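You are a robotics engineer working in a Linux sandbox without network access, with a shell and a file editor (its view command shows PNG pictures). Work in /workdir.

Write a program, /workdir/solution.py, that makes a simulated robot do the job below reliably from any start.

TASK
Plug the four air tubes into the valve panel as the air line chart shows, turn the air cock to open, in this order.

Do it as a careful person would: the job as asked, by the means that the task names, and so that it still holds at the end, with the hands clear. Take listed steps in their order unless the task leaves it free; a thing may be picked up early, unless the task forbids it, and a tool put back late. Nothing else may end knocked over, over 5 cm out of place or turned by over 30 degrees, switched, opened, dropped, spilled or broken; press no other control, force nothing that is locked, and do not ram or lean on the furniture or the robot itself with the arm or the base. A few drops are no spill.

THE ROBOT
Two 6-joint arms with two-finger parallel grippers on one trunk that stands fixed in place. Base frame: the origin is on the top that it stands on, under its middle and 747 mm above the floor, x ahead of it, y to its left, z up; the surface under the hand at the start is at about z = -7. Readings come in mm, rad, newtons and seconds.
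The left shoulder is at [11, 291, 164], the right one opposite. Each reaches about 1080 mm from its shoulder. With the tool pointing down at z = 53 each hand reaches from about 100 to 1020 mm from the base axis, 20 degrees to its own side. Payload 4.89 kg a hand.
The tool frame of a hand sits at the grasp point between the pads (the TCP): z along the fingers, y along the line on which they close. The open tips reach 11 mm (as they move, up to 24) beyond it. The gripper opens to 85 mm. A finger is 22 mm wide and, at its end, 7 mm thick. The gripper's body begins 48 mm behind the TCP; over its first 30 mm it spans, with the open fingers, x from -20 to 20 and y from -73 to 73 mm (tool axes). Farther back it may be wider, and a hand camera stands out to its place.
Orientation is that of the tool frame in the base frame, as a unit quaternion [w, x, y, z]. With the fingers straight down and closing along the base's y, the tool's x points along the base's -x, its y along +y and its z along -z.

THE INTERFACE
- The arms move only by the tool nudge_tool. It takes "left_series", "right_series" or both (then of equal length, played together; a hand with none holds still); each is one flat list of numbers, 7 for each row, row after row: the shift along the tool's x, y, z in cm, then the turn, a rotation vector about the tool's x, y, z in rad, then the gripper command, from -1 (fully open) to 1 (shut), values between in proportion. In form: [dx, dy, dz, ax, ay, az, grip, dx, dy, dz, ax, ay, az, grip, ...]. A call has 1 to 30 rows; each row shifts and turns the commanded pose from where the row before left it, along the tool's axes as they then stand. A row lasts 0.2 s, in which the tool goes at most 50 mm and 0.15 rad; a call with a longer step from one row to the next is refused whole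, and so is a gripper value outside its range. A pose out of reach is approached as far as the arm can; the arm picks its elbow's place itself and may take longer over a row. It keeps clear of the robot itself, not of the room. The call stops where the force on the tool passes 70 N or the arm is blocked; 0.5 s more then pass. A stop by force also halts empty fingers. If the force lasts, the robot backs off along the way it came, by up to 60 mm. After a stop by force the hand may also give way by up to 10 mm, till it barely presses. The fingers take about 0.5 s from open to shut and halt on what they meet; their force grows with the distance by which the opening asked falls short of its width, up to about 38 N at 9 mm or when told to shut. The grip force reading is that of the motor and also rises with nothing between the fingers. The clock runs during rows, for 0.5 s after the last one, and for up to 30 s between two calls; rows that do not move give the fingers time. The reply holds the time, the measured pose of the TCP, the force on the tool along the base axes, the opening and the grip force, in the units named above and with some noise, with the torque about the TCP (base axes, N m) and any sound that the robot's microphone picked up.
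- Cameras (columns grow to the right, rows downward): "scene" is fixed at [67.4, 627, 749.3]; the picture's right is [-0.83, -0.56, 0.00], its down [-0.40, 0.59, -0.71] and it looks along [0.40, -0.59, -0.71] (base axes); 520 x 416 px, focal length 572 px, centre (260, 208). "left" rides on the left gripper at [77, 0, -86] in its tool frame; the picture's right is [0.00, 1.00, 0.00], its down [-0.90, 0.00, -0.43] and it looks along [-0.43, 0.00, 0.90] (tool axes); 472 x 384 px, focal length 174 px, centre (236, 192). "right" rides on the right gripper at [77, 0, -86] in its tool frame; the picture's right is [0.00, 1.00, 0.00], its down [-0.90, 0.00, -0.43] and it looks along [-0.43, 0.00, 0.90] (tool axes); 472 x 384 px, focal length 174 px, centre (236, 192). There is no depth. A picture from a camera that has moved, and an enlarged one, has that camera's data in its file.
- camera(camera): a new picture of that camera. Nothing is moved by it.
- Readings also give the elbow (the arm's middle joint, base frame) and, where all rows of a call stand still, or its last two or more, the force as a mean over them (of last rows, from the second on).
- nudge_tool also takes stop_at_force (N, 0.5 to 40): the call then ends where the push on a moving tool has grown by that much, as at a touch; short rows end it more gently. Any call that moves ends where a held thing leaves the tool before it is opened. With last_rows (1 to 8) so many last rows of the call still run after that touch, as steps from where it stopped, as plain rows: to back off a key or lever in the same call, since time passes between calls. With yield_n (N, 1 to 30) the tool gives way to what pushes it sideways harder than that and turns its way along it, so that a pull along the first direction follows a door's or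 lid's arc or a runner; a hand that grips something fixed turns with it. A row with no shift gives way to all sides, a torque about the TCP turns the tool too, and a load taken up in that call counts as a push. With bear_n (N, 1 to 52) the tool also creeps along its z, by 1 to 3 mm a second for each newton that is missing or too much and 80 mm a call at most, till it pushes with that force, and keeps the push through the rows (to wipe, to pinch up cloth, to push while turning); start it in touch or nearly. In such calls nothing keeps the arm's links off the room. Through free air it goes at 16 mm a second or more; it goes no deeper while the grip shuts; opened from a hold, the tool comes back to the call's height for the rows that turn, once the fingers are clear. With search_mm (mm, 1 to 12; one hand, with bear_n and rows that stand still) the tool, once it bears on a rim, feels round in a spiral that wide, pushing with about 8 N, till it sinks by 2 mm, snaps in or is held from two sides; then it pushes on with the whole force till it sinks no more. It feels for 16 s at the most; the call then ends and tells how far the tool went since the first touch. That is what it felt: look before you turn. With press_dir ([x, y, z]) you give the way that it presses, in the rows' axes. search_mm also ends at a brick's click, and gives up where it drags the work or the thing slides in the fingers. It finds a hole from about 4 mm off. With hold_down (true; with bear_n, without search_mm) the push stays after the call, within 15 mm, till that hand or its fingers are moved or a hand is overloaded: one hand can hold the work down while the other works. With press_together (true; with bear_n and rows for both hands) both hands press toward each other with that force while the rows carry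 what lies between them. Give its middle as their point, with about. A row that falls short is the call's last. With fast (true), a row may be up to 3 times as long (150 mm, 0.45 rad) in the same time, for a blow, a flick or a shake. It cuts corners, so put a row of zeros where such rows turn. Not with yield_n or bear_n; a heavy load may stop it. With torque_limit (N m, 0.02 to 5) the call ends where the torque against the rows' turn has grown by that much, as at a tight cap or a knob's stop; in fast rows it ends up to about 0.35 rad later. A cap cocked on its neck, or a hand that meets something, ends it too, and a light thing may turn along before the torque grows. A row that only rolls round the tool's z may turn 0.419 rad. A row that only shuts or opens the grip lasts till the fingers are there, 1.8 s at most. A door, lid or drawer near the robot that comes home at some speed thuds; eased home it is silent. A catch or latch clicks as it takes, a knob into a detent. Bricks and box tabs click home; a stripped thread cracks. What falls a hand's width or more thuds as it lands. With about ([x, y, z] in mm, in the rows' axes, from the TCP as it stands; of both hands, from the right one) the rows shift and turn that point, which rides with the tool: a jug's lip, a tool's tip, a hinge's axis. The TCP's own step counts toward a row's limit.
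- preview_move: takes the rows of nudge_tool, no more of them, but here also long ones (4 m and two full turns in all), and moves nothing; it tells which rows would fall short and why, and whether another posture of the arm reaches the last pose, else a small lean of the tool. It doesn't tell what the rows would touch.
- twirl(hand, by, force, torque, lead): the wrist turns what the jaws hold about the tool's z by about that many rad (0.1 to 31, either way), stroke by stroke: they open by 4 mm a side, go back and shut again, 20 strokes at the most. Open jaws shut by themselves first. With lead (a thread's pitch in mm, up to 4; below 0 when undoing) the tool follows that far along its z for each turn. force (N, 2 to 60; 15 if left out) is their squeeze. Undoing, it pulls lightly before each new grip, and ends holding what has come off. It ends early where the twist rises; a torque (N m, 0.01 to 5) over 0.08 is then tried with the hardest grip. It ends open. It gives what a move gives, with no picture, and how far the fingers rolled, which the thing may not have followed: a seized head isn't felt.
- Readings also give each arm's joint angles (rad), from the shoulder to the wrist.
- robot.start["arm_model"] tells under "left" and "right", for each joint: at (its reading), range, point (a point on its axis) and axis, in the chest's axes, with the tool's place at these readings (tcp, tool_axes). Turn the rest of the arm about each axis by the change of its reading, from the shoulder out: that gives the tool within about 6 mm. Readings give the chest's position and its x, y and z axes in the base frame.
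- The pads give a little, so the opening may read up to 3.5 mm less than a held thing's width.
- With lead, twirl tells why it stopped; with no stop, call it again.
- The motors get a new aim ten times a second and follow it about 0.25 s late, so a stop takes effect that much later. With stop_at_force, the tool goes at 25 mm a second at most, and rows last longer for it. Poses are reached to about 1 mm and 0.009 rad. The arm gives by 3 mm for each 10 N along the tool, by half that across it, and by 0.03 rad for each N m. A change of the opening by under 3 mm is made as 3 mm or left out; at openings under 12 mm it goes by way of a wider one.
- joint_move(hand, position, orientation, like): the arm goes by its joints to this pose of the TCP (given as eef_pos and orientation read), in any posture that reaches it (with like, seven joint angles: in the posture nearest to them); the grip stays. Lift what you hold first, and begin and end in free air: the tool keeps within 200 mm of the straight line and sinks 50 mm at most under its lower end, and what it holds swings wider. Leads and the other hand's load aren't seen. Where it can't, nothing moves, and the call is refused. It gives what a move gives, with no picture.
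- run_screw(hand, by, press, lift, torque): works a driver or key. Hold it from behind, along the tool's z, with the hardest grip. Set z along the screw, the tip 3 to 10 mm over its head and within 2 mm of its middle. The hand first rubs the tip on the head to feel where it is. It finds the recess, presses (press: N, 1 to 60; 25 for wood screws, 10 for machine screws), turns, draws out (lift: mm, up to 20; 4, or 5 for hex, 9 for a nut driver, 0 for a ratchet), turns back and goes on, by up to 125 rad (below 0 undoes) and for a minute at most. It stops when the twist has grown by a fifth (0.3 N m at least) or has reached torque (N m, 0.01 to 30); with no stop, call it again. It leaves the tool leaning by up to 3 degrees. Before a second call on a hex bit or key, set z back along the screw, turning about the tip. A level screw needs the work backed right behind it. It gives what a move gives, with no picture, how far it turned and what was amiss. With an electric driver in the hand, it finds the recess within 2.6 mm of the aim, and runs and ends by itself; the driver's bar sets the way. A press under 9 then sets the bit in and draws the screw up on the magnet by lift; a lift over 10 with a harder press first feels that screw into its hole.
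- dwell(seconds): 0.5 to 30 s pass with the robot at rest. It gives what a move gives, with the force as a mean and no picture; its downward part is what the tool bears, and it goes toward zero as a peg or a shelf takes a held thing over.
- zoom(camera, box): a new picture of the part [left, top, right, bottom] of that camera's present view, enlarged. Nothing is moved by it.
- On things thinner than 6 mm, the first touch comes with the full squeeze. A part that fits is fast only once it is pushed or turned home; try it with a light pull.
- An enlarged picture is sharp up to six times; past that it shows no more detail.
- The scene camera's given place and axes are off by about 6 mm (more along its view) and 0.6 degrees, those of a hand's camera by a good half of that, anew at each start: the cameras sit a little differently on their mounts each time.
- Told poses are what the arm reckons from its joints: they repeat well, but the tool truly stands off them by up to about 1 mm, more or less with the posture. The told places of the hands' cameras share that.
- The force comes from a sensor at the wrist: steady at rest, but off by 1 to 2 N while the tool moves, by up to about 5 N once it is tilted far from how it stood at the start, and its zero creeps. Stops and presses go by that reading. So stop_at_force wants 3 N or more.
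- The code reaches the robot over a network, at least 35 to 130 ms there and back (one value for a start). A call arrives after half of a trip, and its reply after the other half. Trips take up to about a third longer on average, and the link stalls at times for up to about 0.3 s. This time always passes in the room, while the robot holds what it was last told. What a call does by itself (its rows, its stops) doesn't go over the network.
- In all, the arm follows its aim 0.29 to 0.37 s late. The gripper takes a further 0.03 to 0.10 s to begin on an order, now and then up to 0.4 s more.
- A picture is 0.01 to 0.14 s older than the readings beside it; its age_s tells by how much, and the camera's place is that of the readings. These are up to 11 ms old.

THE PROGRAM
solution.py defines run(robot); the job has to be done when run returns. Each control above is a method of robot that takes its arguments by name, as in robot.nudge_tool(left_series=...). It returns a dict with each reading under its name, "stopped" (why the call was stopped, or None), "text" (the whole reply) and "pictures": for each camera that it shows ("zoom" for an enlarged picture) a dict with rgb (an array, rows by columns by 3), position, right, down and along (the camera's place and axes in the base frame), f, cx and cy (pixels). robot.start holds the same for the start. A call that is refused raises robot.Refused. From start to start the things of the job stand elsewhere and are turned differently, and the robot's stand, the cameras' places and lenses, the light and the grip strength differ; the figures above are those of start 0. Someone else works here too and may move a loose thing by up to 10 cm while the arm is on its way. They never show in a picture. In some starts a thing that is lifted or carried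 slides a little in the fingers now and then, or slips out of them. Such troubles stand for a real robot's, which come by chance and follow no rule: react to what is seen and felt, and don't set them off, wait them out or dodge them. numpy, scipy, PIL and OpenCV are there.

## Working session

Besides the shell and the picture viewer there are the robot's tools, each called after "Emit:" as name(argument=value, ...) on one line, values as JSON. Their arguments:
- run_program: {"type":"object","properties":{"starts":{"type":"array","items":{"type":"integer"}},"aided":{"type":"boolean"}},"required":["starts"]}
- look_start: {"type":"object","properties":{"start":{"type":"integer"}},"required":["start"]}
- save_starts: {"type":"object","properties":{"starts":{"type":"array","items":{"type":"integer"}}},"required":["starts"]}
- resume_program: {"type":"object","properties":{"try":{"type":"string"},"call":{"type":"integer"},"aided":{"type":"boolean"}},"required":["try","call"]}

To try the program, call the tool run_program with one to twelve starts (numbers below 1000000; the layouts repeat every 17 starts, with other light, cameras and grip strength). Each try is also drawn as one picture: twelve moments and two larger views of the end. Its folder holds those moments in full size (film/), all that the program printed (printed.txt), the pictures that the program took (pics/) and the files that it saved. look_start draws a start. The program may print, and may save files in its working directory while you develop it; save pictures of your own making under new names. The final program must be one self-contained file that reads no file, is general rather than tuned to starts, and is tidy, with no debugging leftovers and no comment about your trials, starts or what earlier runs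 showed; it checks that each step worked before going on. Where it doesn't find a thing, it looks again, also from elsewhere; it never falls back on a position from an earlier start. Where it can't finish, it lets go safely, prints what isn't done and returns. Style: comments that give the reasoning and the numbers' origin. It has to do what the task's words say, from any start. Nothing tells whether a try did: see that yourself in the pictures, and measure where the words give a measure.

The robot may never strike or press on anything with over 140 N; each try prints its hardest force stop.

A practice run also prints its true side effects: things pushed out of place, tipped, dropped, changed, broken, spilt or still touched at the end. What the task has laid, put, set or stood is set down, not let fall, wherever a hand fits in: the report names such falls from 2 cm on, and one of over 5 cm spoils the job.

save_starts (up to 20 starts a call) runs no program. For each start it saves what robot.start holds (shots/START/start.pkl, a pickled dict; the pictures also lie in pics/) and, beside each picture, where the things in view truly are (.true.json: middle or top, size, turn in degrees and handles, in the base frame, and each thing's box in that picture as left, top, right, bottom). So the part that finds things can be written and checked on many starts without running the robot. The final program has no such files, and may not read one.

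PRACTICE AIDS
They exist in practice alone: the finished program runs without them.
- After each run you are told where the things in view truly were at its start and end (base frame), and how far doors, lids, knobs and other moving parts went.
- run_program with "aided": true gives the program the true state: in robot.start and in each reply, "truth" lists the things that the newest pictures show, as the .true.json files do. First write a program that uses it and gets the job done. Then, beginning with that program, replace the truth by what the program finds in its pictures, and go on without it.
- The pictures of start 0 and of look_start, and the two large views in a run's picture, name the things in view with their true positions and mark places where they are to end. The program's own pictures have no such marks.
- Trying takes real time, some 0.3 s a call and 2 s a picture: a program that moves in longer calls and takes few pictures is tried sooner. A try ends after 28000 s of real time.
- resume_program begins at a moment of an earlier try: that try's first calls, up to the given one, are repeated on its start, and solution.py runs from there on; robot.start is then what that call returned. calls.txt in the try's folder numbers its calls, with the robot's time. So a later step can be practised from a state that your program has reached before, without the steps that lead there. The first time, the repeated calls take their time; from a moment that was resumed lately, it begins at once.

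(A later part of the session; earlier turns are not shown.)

View /workdir/v/m0.png

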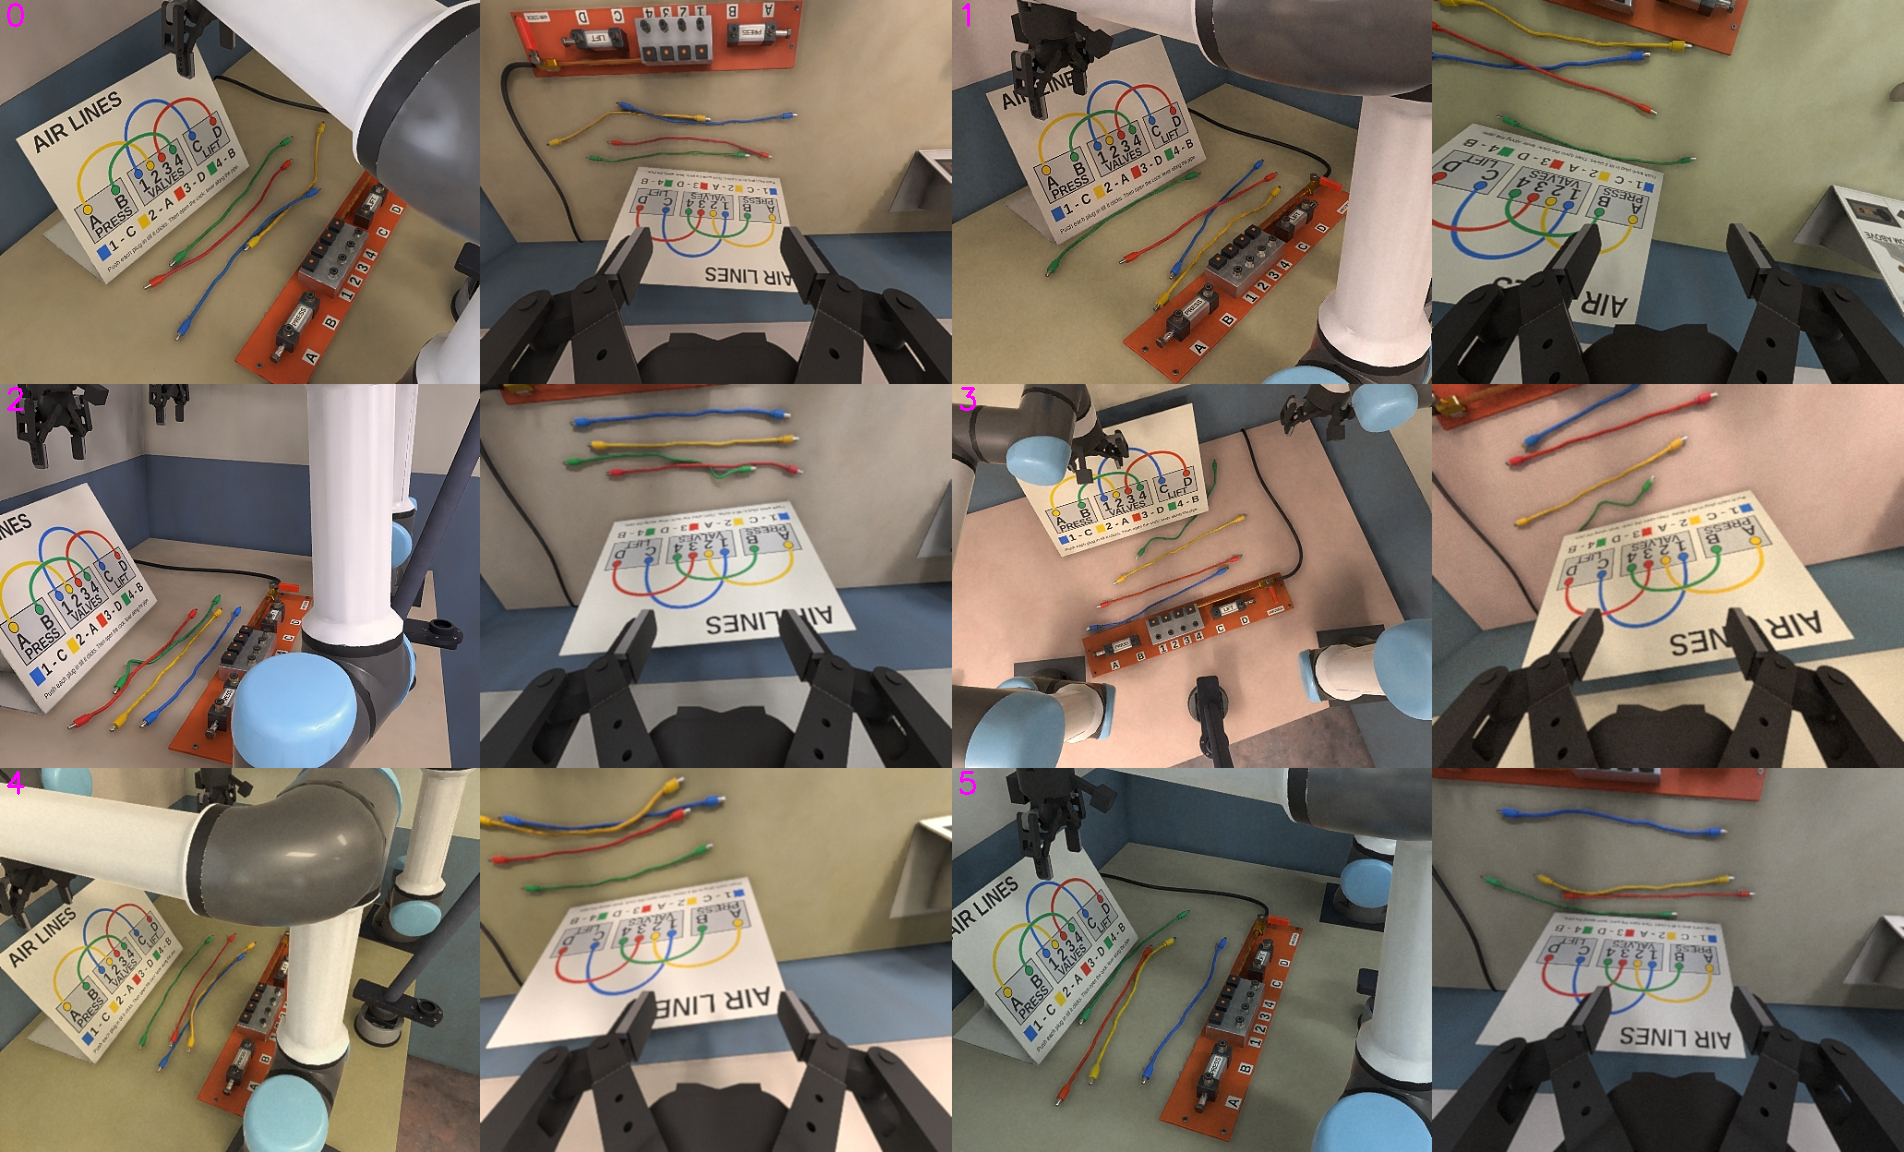

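View /workdir/v/m1.png

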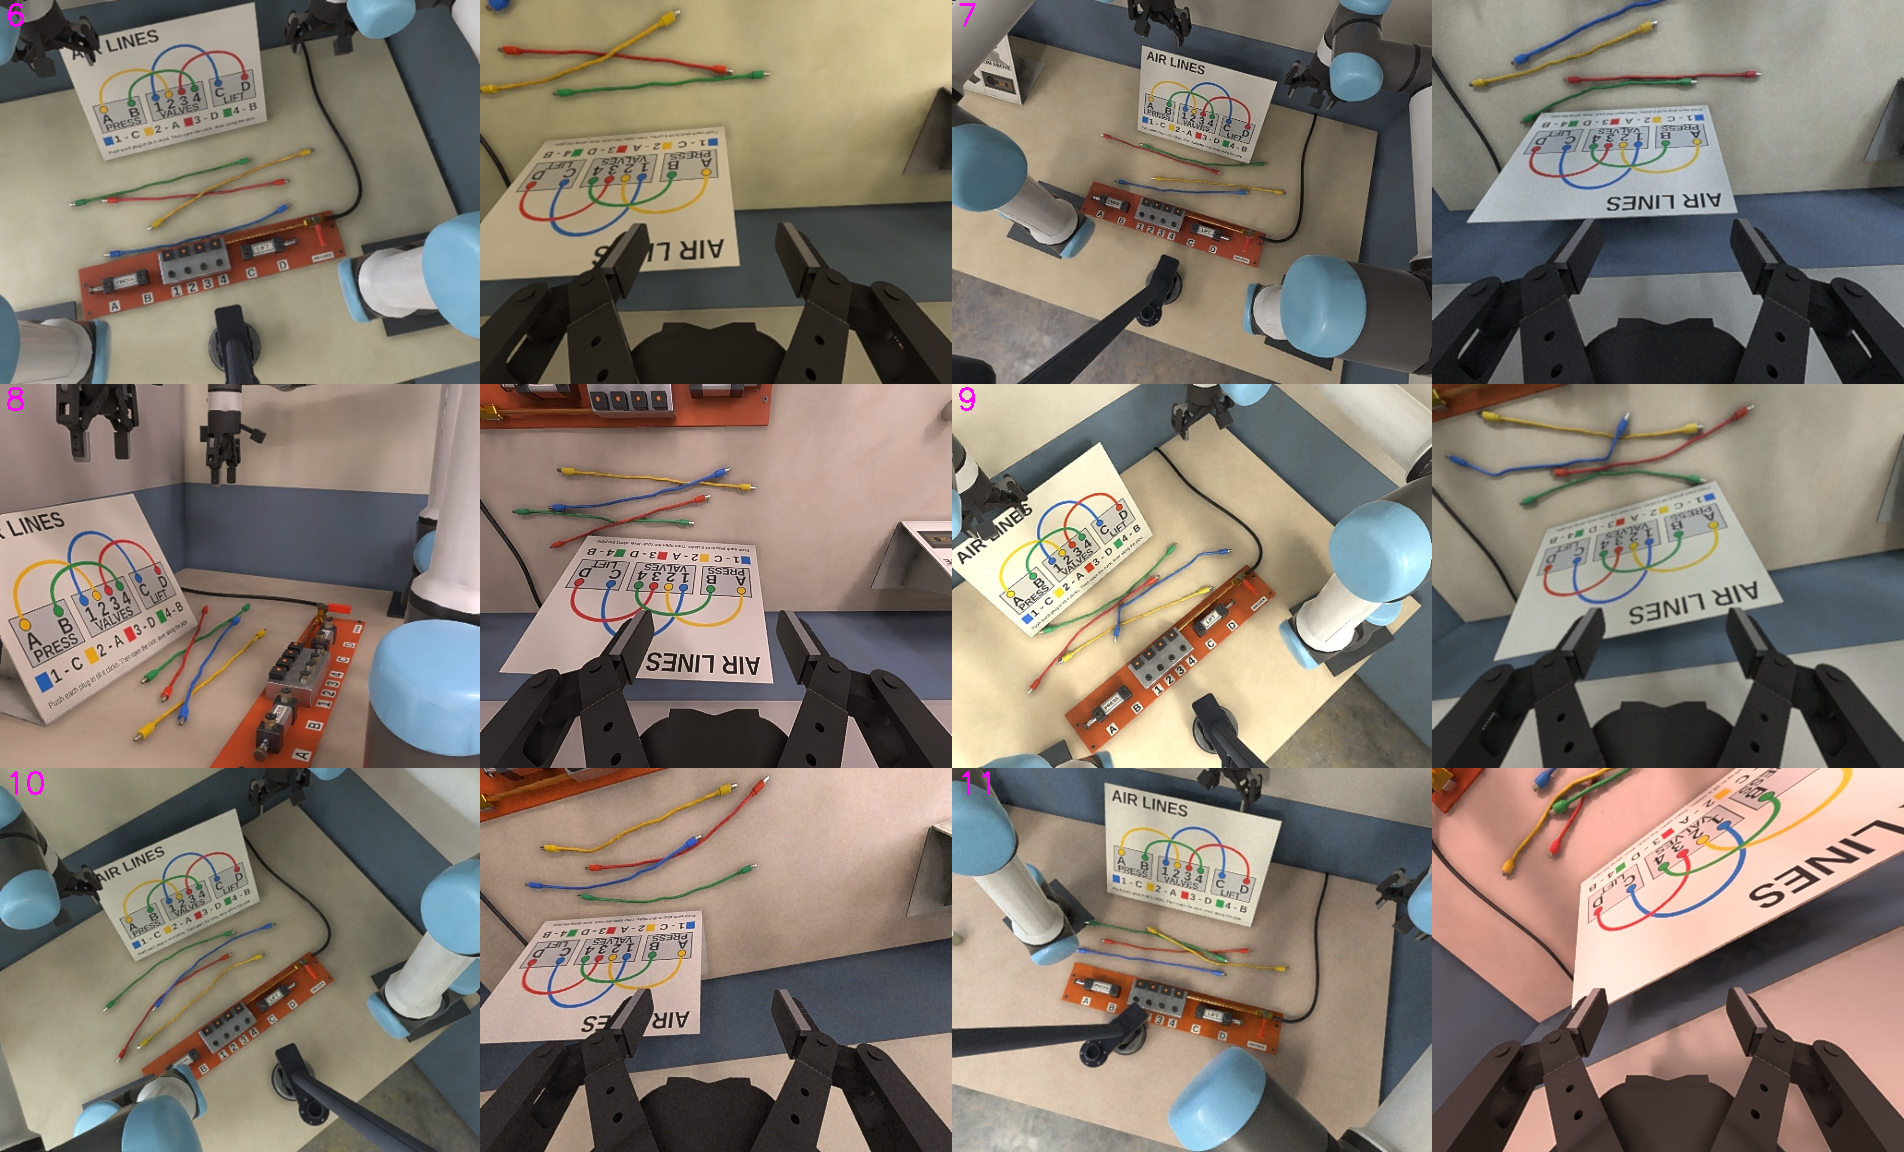

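View /workdir/v/m2.png

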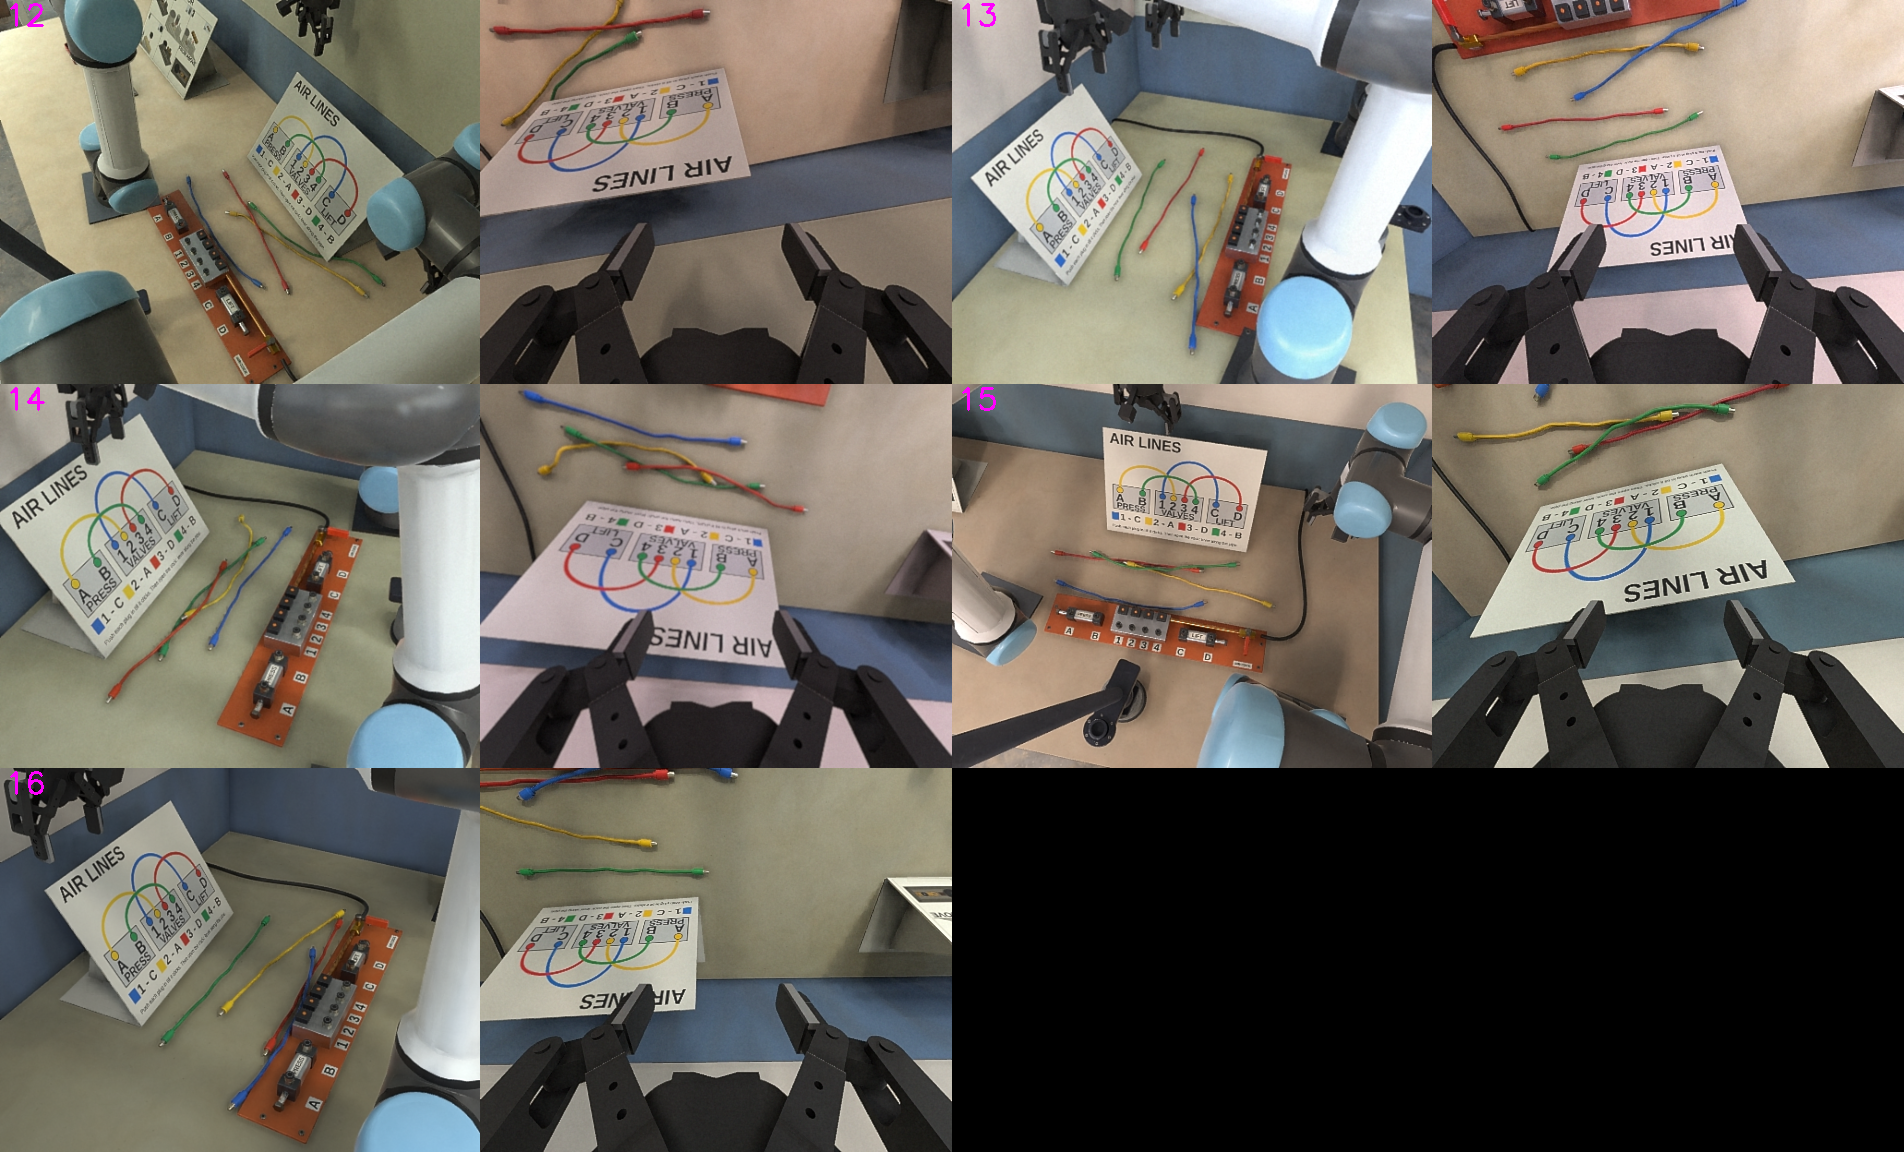

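```bash
cd /workdir; cat > truths.py <<'E'
import json,glob,numpy as np,pickle
for s in range(17):
    T={}
    for f in glob.glob(f'shots/{s}/pics/*.true.json'):
        for t in json.load(open(f))['things']:
            T[(t['name'],tuple(t['centre']))]=t
    S=pickle.load(open(f'shots/{s}/start.pkl','rb'))
    print('==',s,S['left_eef_pos'],S['right_eef_pos'],np.round(S['pictures']['scene']['position']),S['pictures']['scene']['f'],S['pictures']['left']['f'],S['pictures']['right']['f'])
    out=[]
    for (n,c),t in sorted(T.items()):
        if 'plug' in n: out.append(f"{n[0]}{tuple(int(x) for x in c)}t{t['tilt']}")
        elif 'tube' in n: pass
        else: print('  ',n,c,{k:v for k,v in t.items() if k in('size','yaw','handles','pivot','now','foot_top_z')})
    print('  ',' '.join(out), set(tuple(t['size']) for (n,c),t in T.items() if 'plug' in n))
E
python truths.py
```

```text
== 0 [457.3, 127.9, 384.8] [501.9, -320.0, 291.6] [ 67. 627. 749.] 571.5 174.5 174.5
   air cock (263.0, -228.0, 37.0) {'handles': [[249.0, -229.0, 37.0]], 'pivot': [291.0, -228.0, 37.0], 'now': 0.0}
   air line chart (630.0, 104.0, 118.0) {'size': [396.0, 182.0, 250.0], 'yaw': -95.0, 'foot_top_z': [-7.0, 243.0]}
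   b(370, -90, 0)t86 b(392, 307, -1)t90 g(490, 199, -1)t90 g(498, -202, -1)t90 r(458, -134, -1)t90 r(491, 262, -1)t90 y(399, 96, -1)t90 y(457, -292, -1)t90 {(13.0, 13.0, 39.0)}
== 1 [536.8, 163.3, 325.3] [447.1, -338.9, 394.9] [ 36. 710. 677.] 571.5 174.5 174.5
   air cock (201.0, -233.0, 44.0) {'handles': [[187.0, -230.0, 44.0]], 'pivot': [230.0, -240.0, 44.0], 'now': 0.0}
   air line chart (641.0, -72.0, 132.0) {'size': [424.0, 195.0, 268.0], 'yaw': -105.0, 'foot_top_z': [-2.0, 266.0]}
   b(371, -288, 5)t90 b(372, 114, 5)t90 g(485, -174, 5)t90 g(569, 214, 5)t91 r(327, -254, 5)t90 r(463, 126, 5)t91 y(298, -204, 5)t90 y(357, 190, 5)t90 {(14.0, 14.0, 40.0)}
== 2 [541.7, 146.3, 369.0] [563.7, -266.0, 395.2] [-42. 814. 510.] 549.2 174.5 174.5
   air cock (256.0, -214.0, 41.0) {'handles': [[241.0, -215.0, 41.0]], 'pivot': [284.0, -212.0, 41.0], 'now': 0.0}
   air line chart (603.0, 119.0, 133.0) {'size': [431.0, 198.0, 272.0], 'yaw': -84.0, 'foot_top_z': [-3.0, 269.0]}
   b(323, 275, 3)t90 b(336, -127, 3)t90 g(403, -167, 3)t90 g(415, 217, 4)t81 r(417, 321, 4)t93 r(423, -79, 3)t90 y(362, 299, 3)t90 y(373, -104, 3)t90 {(13.0, 13.0, 39.0)}
== 3 [527.8, 192.0, 352.1] [564.4, -264.4, 358.3] [ 104.   45. 1066.] 409.4 174.5 174.5
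   air cock (279.0, -207.0, 42.0) {'handles': [[265.0, -210.0, 42.0]], 'pivot': [307.0, -200.0, 42.0], 'now': 0.0}
   air line chart (599.0, 180.0, 140.0) {'size': [453.0, 208.0, 286.0], 'yaw': -77.0, 'foot_top_z': [-4.0, 283.0]}
   b(234, 298, 3)t90 b(359, -83, 3)t90 g(435, 151, 3)t90 g(696, -99, 4)t83 r(294, 266, 3)t90 r(391, -126, 3)t90 y(362, 215, 3)t90 y(516, -158, 3)t90 {(14.0, 14.0, 40.0)}
== 4 [586.0, 348.3, 340.0] [539.0, -155.5, 329.0] [-26. 682. 753.] 430.9 174.5 174.5
   air cock (294.0, -175.0, 39.0) {'handles': [[280.0, -177.0, 39.0]], 'pivot': [323.0, -171.0, 39.0], 'now': 0.0}
   air line chart (638.0, 224.0, 126.0) {'size': [422.0, 194.0, 267.0], 'yaw': -81.0, 'foot_top_z': [-7.0, 260.0]}
   b(379, 343, 0)t90 b(409, -57, 0)t90 g(456, 320, 0)t90 g(533, -74, 0)t90 r(400, 277, 0)t90 r(478, -117, 0)t90 y(356, 270, 0)t87 y(409, -114, 0)t90 {(14.0, 14.0, 40.0)}
== 5 [542.4, 143.7, 334.4] [526.3, -320.2, 389.7] [157. 769. 698.] 571.5 174.5 174.5
   air cock (258.0, -229.0, 43.0) {'handles': [[243.0, -229.0, 43.0]], 'pivot': [287.0, -231.0, 43.0], 'now': 0.0}
   air line chart (649.0, 63.0, 123.0) {'size': [399.0, 183.0, 252.0], 'yaw': -94.0, 'foot_top_z': [-3.0, 249.0]}
   b(357, -165, 4)t90 b(387, 235, 4)t90 g(475, -251, 4)t90 g(547, 142, 4)t90 r(502, 316, 4)t90 r(506, -88, 4)t89 y(471, -134, 4)t90 y(472, 263, 4)t90 {(14.0, 14.0, 40.0)}
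== 6 [521.7, 207.2, 328.6] [495.3, -262.7, 296.4] [ -24.   -4. 1027.] 505.8 174.5 174.5
   air cock (202.0, -228.0, 37.0) {'handles': [[187.0, -229.0, 37.0]], 'pivot': [231.0, -227.0, 37.0], 'now': 0.0}
   air line chart (588.0, 31.0, 121.0) {'size': [409.0, 188.0, 259.0], 'yaw': -86.0, 'foot_top_z': [-9.0, 250.0]}
   b(247, 230, -2)t90 b(279, -170, -2)t90 g(382, 297, -2)t90 g(413, -106, -2)t90 r(344, -180, -2)t90 r(374, 223, -2)t90 y(297, 129, -2)t87 y(408, -257, -2)t90 {(14.0, 14.0, 40.0)}
== 7 [526.5, 192.4, 385.3] [525.4, -195.6, 332.7] [ -25. -103. 1022.] 359.4 174.5 174.5
   air cock (206.0, -187.0, 43.0) {'handles': [[191.0, -188.0, 43.0]], 'pivot': [234.0, -185.0, 43.0], 'now': 0.0}
   air line chart (548.0, 91.0, 125.0) {'size': [402.0, 184.0, 254.0], 'yaw': -87.0, 'foot_top_z': [-2.0, 252.0]}
   b(251, 258, 5)t90 b(361, -129, 5)t90 g(400, 238, 5)t90 g(479, -153, 5)t90 r(386, 380, 5)t90 r(397, -23, 5)t90 y(304, 152, 5)t90 y(404, -238, 5)t90 {(13.0, 13.0, 39.0)}
== 8 [509.4, 234.1, 365.5] [542.1, -266.1, 290.4] [ 84. 833. 390.] 550.3 174.5 174.5
   air cock (260.0, -203.0, 39.0) {'handles': [[245.0, -203.0, 39.0]], 'pivot': [289.0, -203.0, 39.0], 'now': 0.0}
   air line chart (642.0, 115.0, 130.0) {'size': [435.0, 200.0, 275.0], 'yaw': -93.0, 'foot_top_z': [-7.0, 268.0]}
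   b(389, 248, 0)t86 b(461, -148, 0)t90 g(472, -240, 0)t90 g(497, 160, 0)t88 r(442, 201, -1)t90 r(554, -187, -1)t90 y(387, -97, 0)t90 y(419, 305, 0)t90 {(14.0, 14.0, 40.0)}
== 9 [528.3, 189.4, 357.4] [575.3, -291.3, 293.5] [  21.   58. 1053.] 447.0 174.5 174.5
   air cock (264.0, -253.0, 37.0) {'handles': [[249.0, -256.0, 38.0]], 'pivot': [293.0, -248.0, 38.0], 'now': 0.0}
   air line chart (575.0, 117.0, 125.0) {'size': [425.0, 195.0, 269.0], 'yaw': -76.0, 'foot_top_z': [-9.0, 259.0]}
   b(327, 102, -2)t86 b(387, -264, -2)t87 g(424, 256, -3)t90 g(468, -140, -3)t90 r(310, 338, -3)t90 r(411, -50, -3)t90 y(315, -161, -3)t90 y(334, 242, -3)t90 {(14.0, 14.0, 41.0)}
== 10 [472.9, 302.8, 357.4] [586.6, -213.4, 288.9] [ -10.  140. 1068.] 432.6 174.5 174.5
   air cock (239.0, -163.0, 35.0) {'handles': [[225.0, -166.0, 35.0]], 'pivot': [266.0, -157.0, 35.0], 'now': 0.0}
   air line chart (579.0, 72.0, 120.0) {'size': [408.0, 187.0, 258.0], 'yaw': -86.0, 'foot_top_z': [-9.0, 249.0]}
   b(325, 253, -2)t86 b(415, -129, -2)t90 g(377, 376, -2)t90 g(441, -14, -2)t90 r(236, 387, -2)t90 r(378, 23, -2)t90 y(241, 323, -2)t90 y(341, -61, -2)t90 {(13.0, 13.0, 38.0)}
== 11 [534.3, 171.7, 340.5] [539.9, -280.4, 363.5] [  36. -211. 1038.] 405.6 174.5 174.5
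   air cock (275.0, -239.0, 46.0) {'handles': [[262.0, -247.0, 46.0]], 'pivot': [300.0, -223.0, 46.0], 'now': 0.0}
   air line chart (444.0, 224.0, 141.0) {'size': [446.0, 204.0, 282.0], 'yaw': -59.0, 'foot_top_z': [0.0, 281.0]}
   b(65, 271, 7)t90 b(302, -57, 7)t90 g(142, 317, 7)t90 g(339, -34, 7)t87 r(138, 240, 7)t90 r(405, -62, 7)t90 y(254, 179, 7)t87 y(440, -171, 7)t90 {(14.0, 14.0, 41.0)}
== 12 [606.3, 404.5, 373.4] [529.2, -186.3, 304.6] [ 136. -412.  929.] 443.9 174.5 174.5
   air cock (276.0, -156.0, 36.0) {'handles': [[262.0, -159.0, 36.0]], 'pivot': [304.0, -150.0, 36.0], 'now': 0.0}
   air line chart (583.0, 226.0, 127.0) {'size': [424.0, 194.0, 268.0], 'yaw': -81.0, 'foot_top_z': [-8.0, 261.0]}
   b(256, 389, -1)t90 b(332, 1, -1)t90 g(402, 236, -1)t90 g(618, -89, 0)t82 r(367, 372, -1)t90 r(392, -29, -1)t90 y(338, 227, -1)t90 y(562, -102, -1)t90 {(13.0, 13.0, 38.0)}
== 13 [500.1, 254.3, 394.8] [548.2, -120.3, 331.7] [ 52. 784. 700.] 463.7 174.5 174.5
   air cock (269.0, -166.0, 38.0) {'handles': [[255.0, -168.0, 38.0]], 'pivot': [297.0, -162.0, 38.0], 'now': 0.0}
   air line chart (630.0, 207.0, 118.0) {'size': [392.0, 180.0, 248.0], 'yaw': -82.0, 'foot_top_z': [-6.0, 242.0]}
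   b(230, 399, 0)t90 b(399, 34, 1)t92 g(441, 318, 0)t90 g(545, -67, 0)t91 r(430, 232, 0)t90 r(469, -168, 0)t90 y(306, 309, 0)t90 y(349, -89, 0)t90 {(13.0, 13.0, 38.0)}
== 14 [556.4, 72.1, 357.6] [623.0, -412.6, 361.2] [155. 762. 732.] 571.5 174.5 174.5
   air cock (198.0, -243.0, 37.0) {'handles': [[184.0, -241.0, 37.0]], 'pivot': [227.0, -247.0, 37.0], 'now': 0.0}
   air line chart (624.0, -27.0, 130.0) {'size': [438.0, 201.0, 277.0], 'yaw': -99.0, 'foot_top_z': [-9.0, 268.0]}
   b(308, -277, -2)t90 b(378, 120, -2)t90 g(362, -219, -2)t87 g(460, 167, -2)t90 r(423, -111, -2)t87 r(509, 277, -2)t90 y(431, -302, 0)t74 y(445, 59, -2)t90 {(14.0, 14.0, 40.0)}
== 15 [542.9, 141.9, 334.1] [466.8, -310.7, 287.4] [ -34. -193.  999.] 424.7 174.5 174.5
   air cock (237.0, -233.0, 36.0) {'handles': [[223.0, -236.0, 36.0]], 'pivot': [264.0, -227.0, 36.0], 'now': 0.0}
   air line chart (546.0, 73.0, 122.0) {'size': [412.0, 189.0, 260.0], 'yaw': -78.0, 'foot_top_z': [-8.0, 252.0]}
   b(211, 301, -2)t90 b(300, -84, -2)t90 g(327, 249, -1)t86 g(443, -127, -1)t87 r(290, 352, -2)t90 r(388, -39, -2)t90 y(336, 145, -2)t91 y(367, -256, -2)t90 {(13.0, 13.0, 39.0)}
== 16 [565.9, 286.6, 368.2] [496.3, -261.1, 379.9] [ 93. 731. 652.] 571.5 174.5 174.5
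   air cock (265.0, -198.0, 42.0) {'handles': [[251.0, -198.0, 42.0]], 'pivot': [293.0, -197.0, 42.0], 'now': 0.0}
   air line chart (642.0, 57.0, 121.0) {'size': [391.0, 179.0, 247.0], 'yaw': -86.0, 'foot_top_z': [-2.0, 245.0]}
   b(316, 310, 5)t87 b(350, -86, 5)t86 g(484, 252, 4)t90 g(486, -151, 4)t90 r(319, 190, 4)t90 r(337, -213, 4)t90 y(348, -252, 4)t90 y(429, 141, 4)t90 {(13.0, 13.0, 39.0)}
```

```bash
cd /workdir; cat > xlib.py <<'E'
import numpy as np, pickle, os, cv2
from scipy.spatial.transform import Rotation as Rot
def quat_R(q): return Rot.from_quat([q[1],q[2],q[3],q[0]]).as_matrix()
def R_quat(R):
    q=Rot.from_matrix(R).as_quat(); return [float(q[3]),float(q[0]),float(q[1]),float(q[2])]
DOWN=np.diag([-1.,1,-1])
def Rz(a): return Rot.from_euler('z',a,degrees=True).as_matrix()
def Ry(a): return Rot.from_euler('y',a,degrees=True).as_matrix()
def Rx(a): return Rot.from_euler('x',a,degrees=True).as_matrix()
def frame(z,x):
    z=np.array(z,float);z/=np.linalg.norm(z);x=np.array(x,float);x-=z*(x@z);x/=np.linalg.norm(x)
    return np.column_stack([x,np.cross(z,x),z])
class X:
    def __init__(s,robot):
        s.r=robot;s.last=robot.start;s.grip={h:1-2*min(85,robot.start[h+'_opening'])/85 for h in('left','right')};s.n=0
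    def pose(s,h): return np.array(s.last[h+'_eef_pos'],float),quat_R(s.last[h+'_orientation'])
    def upd(s,r):
        s.last={**s.last,**r};return r
    def rows(s,h,p,R,step=45,astep=.14,start=None):
        p0,R0=start or s.pose(h)
        rv=Rot.from_matrix(R0.T@R).as_rotvec()
        n=max(1,int(np.ceil(max(np.linalg.norm(p-p0)/step,np.linalg.norm(rv)/astep))))
        out=[]
        for i in range(n):
            Ri=R0@Rot.from_rotvec(rv*i/n).as_matrix()
            out.append([*(Ri.T@(p-p0)/n/10),*(rv/n),s.grip[h]])
        return out
    def go(s,h,p,R=None,step=45,astep=.14,quiet=False,**kw):
        p=np.array(p,float); R=s.pose(h)[1] if R is None else R
        rows=s.rows(h,p,R,step,astep)
        for i in range(0,len(rows),30):
            r=s.upd(s.r.nudge_tool(**{h+'_series':[float(v) for row in rows[i:i+30] for v in row]},**kw))
            if r['stopped']: print('STOP',r['stopped']);break
        q,Q=s.pose(h)
        if not quiet: print(f"t={r['time_s']} go",h,np.round(p,1),'err',np.round(q-p,1),round(np.degrees(Rot.from_matrix(Q.T@R).magnitude()),1),'F',r.get(h+'_force'),'J',r.get(h+'_joint angles'))
        return r
    def open(s,h,mm,n=1):
        s.grip[h]=float(np.clip(1-2*mm/85,-1,1))
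        r=s.upd(s.r.nudge_tool(**{h+'_series':[0,0,0,0,0,0,s.grip[h]]*n}))
        print('grip',h,mm,'->',r[h+'_opening'],r[h+'_grip_force'],r[h+'_force'],r['stopped']);return r
    def keep(s,name,pic,r):
        d=dict(pic); d['reply']={k:v for k,v in r.items() if k!='pictures'}
        pickle.dump(d,open(name+'.pkl','wb')); cv2.imwrite(name+'.png',pic['rgb'][:,:,::-1]); return pic
    def cam(s,c,name):
        r=s.r.camera(camera=c); return s.keep(name,r['pictures'][c],r)
    def zoom(s,c,box,name):
        r=s.r.zoom(camera=c,box=[int(b) for b in box]); return s.keep(name,r['pictures']['zoom'],r)
E
cat > e1.py <<'E'
def run(robot):
    x=X(robot)
    print(os.getcwd(), os.listdir('.'))
    r=x.go('left',[330,60,250],DOWN@Ry(20))
    print(r['text']); print(r.keys(), r['pictures'].keys())
    x.cam('left','a1')
    r=robot.zoom(camera='left',box=[118,60,354,252]); print(r['text'],{k:(v if k!='rgb' else v.shape) for k,v in r['pictures']['zoom'].items()})
    x.go('left',[300,60,130],DOWN@Ry(20))
    x.cam('left','a2')
    x.zoom('left',[118,60,354,252],'a3')
    x.go('left',[300,60,300],DOWN)
    x.go('left',[330,650,250],DOWN)
    x.go('left',[380,750,250],DOWN@Ry(-20))
    x.cam('left','a4')
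    x.zoom('left',[118,60,354,252],'a5')
    x.cam('scene','a6')
    x.go('right',[280,-200,130],DOWN@Ry(20))
    x.cam('right','a7')
    x.zoom('right',[118,60,354,252],'a8')
E
cat xlib.py e1.py > solution.py
```

```text
(no output)
```

Emit:
run_program(starts=[0], aided=true)

```text
start 0: the program ran to its end; ended at 13 s after 15 calls; force stops 0; side effects: none; picture: runs/003_start0/film.png
truly, at the start (base frame, mm): blue air tube middle [402.0, 107.0, -2.0]; blue air plug middle [392.0, 307.0, -1.0], turned 7.0 degrees; blue air plug middle [370.0, -90.0, 0.0], turned -177.0 degrees; yellow air tube middle [404.0, -102.0, -3.0]; yellow air plug middle [399.0, 96.0, -1.0], turned -147.0 degrees; yellow air plug middle [457.0, -292.0, -1.0], turned 18.0 degrees; red air tube middle [457.0, 65.0, -3.0]; red air plug middle [491.0, 262.0, -1.0], turned 162.0 degrees; red air plug middle [458.0, -134.0, -1.0], turned -6.0 degrees; green air tube middle [492.0, -2.0, -3.0]; green air plug middle [490.0, 199.0, -1.0], turned 175.0 degrees; green air plug middle [498.0, -202.0, -1.0], turned -8.0 degrees; air cock middle [263.0, -228.0, 37.0], turned to 0.0 degrees (shut 0.0, open 90.0); air line chart middle [630.0, 104.0, 118.0], turned -95.0 degrees
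truly, at the end (base frame, mm): blue air tube middle [402.0, 107.0, -2.0]; blue air plug middle [392.0, 307.0, -1.0], turned 7.0 degrees; blue air plug middle [370.0, -90.0, 0.0], turned -177.0 degrees; yellow air tube middle [404.0, -102.0, -3.0]; yellow air plug middle [399.0, 96.0, -1.0], turned -147.0 degrees; yellow air plug middle [457.0, -292.0, -1.0], turned 18.0 degrees; red air tube middle [457.0, 65.0, -3.0]; red air plug middle [491.0, 262.0, -1.0], turned 162.0 degrees; red air plug middle [458.0, -134.0, -1.0], turned -6.0 degrees; green air tube middle [492.0, -2.0, -3.0]; green air plug middle [490.0, 199.0, -1.0], turned 175.0 degrees; green air plug middle [498.0, -202.0, -1.0], turned -8.0 degrees; air cock middle [263.0, -228.0, 37.0], turned to 0.0 degrees (shut 0.0, open 90.0); bearing bridge middle [289.0, 840.0, 80.0], turned -88.0 degrees; burnt roller middle [288.0, 873.0, 49.0], turned -88.0 degrees; new roller middle [264.0, 670.0, 17.0], turned 2.0 degrees
truly, parts that move: air cock turns from 0 (shut) to 90 (open) degrees: 0 at the start, 0 to 0 on the way, 0 at the end
/workdir/runs/003_start0 ['.link', 'solution.py', 'printed.txt', 'pics']
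t=1.8 go left [330.  60. 250.] err [ 0.  -0.1  0.1] 0.2 F [0.6, 1.2, 0.0] J [0.529, 0.017, 0.0, 1.763, 1.475, 1.401, 0.501]
time_s: 1.8
left_eef_pos: [330.0, 59.9, 250.1]
left_orientation: [-0.173, 0.0, 0.985, 0.002]
left_force: [0.6, 1.2, 0.0]
left_torque: [-0.12, 0.08, 0.08]
left_opening: 85.2
left_grip_force: 0.0
left_joint angles: [0.529, 0.017, 0.0, 1.763, 1.475, 1.401, 0.501]
left_elbow: [63.3, 410.0, 589.0]
right_eef_pos: [501.7, -320.3, 291.5]
right_orientation: [0.0, -0.001, 1.0, 0.0]
right_force: [0.0, 0.0, 0.1]
right_torque: [0.01, -0.01, 0.0]
right_opening: 85.2
right_grip_force: 0.1
right_joint angles: [-0.079, -0.133, 0.0, 1.836, 1.703, 1.571, -0.079]
right_elbow: [4.9, -409.0, 585.1]
left joints allow a turn about the tool's z of: [3.491, -2.443]
chest position: [-0.1, 0.0, 164.1]
chest axes: [[1.0, 0.0, 0.0], [0.0, 1.0, 0.0], [0.0, 0.0, 1.0]]
dict_keys(['stopped', 'text', 'time_s', 'left_eef_pos', 'left_orientation', 'left_force', 'left_torque', 'left_opening', 'left_grip_force', 'left_joint angles', 'left_elbow', 'right_eef_pos', 'right_orientation', 'right_force', 'right_torque', 'right_opening', 'right_grip_force', 'right_joint angles', 'right_elbow', "left joints allow a turn about the tool's z of", 'chest position', 'chest axes', 'truth', 'pictures']) dict_keys([])
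2.00 times; it has an f, cx and cy of its own {'position': array([286.4,  58.3, 356.4]), 'right': array([0.0019, 1.    , 0.0019]), 'down': array([ 0.9954, -0.002 ,  0.096 ]), 'along': array([ 0.096 ,  0.0017, -0.9953]), 'f': 348.9, 'cx': 236.0, 'cy': 264.0, 'age_s': 0.014, 'rgb': (384, 472, 3)}
t=3.4 go left [300.  60. 130.] err [-0.4 -0.7 -0.3] 0.3 F [0.2, 1.0, 0.3] J [0.56, 0.077, 0.0, 2.032, 1.81, 1.388, 0.531]
t=5.2 go left [300.  60. 300.] err [-0.9  0.5  1. ] 0.4 F [0.0, 0.0, 0.1] J [0.667, -0.19, 0.0, 1.861, 1.674, 1.567, 0.668]
t=8.7 go left [330. 650. 250.] err [ 0.8 -0.2  0.8] 0.4 F [-0.1, 0.6, -0.1] J [-1.091, -0.377, 0.0, 2.117, 1.735, 1.569, -1.089]
t=10.0 go left [380. 750. 250.] err [0.6 0.3 1.6] 0.5 F [-0.9, 0.0, -0.4] J [-1.279, -0.216, 0.0, 2.072, 1.962, 1.241, -1.271]
t=12.5 go right [ 280. -200.  130.] err [-0.8  0.2  0.2] 0.3 F [0.5, 0.0, -0.5] J [0.267, -0.209, 0.0, 2.283, 1.737, 1.485, 0.25]
```

```bash
cd /workdir; cat > mo.py <<'E'
import sys,cv2,numpy as np
# mo.py out cols scale files...
out,cols,sc=sys.argv[1],int(sys.argv[2]),float(sys.argv[3]); fs=sys.argv[4:]
W,H=int(472*sc),int(384*sc); ims=[]
for f in fs:
    i=cv2.imread(f); k=min(W/i.shape[1],H/i.shape[0]); i=cv2.resize(i,(int(i.shape[1]*k),int(i.shape[0]*k)),interpolation=cv2.INTER_CUBIC if k>1 else cv2.INTER_AREA)
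    c=np.zeros((H,W,3),np.uint8); c[:i.shape[0],:i.shape[1]]=i
    cv2.putText(c,f.split('/')[-1][:-4],(4,14),0,.45,(255,0,255),1); ims.append(c)
while len(ims)%cols: ims.append(ims[0]*0)
cv2.imwrite(out,np.vstack([np.hstack(ims[i:i+cols]) for i in range(0,len(ims),cols)]))
E
python mo.py v/a.png 3 1.3 runs/003_start0/a[1-8].png; ls runs/003_start0 runs/003_start0/*/; cat runs/003_start0/calls.txt | cut -c1-200
```

```text
runs/003_start0:
a1.pkl
a1.png
a2.pkl
a2.png
a3.pkl
a3.png
a4.pkl
a4.png
a5.pkl
a5.png
a6.pkl
a6.png
a7.pkl
a7.png
a8.pkl
a8.png
calls.txt
film
film.png
pics
printed.txt
solution.py

runs/003_start0/film/:
00_0s.png
01_0s.png
02_5s.png
03_5s.png
04_5s.png
05_10s.png
06_10s.png
07_10s.png
08_10s.png
09_10s.png
10_13s.png
11_13s.png

runs/003_start0/pics/:
000_left.json
000_left.png
000_right.json
000_right.png
000_scene.json
000_scene.png
002_left.json
002_left.png
003_zoom.json
003_zoom.png
005_left.json
005_left.png
006_zoom.json
006_zoom.png
011_left.json
011_left.png
012_zoom.json
012_zoom.png
014_scene.json
014_scene.png
016_right.json
016_right.png
017_zoom.json
017_zoom.png
1 1.8 s nudge_tool
2 1.9 s camera
3 2.1 s zoom
4 3.4 s nudge_tool
5 3.5 s camera
6 3.6 s zoom
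7 5.2 s nudge_tool
8 8.7 s nudge_tool
9 10.0 s nudge_tool
10 10.1 s camera
11 10.3 s zoom
12 10.4 s camera
13 12.5 s nudge_tool
14 12.7 s camera
15 12.8 s zoom
```

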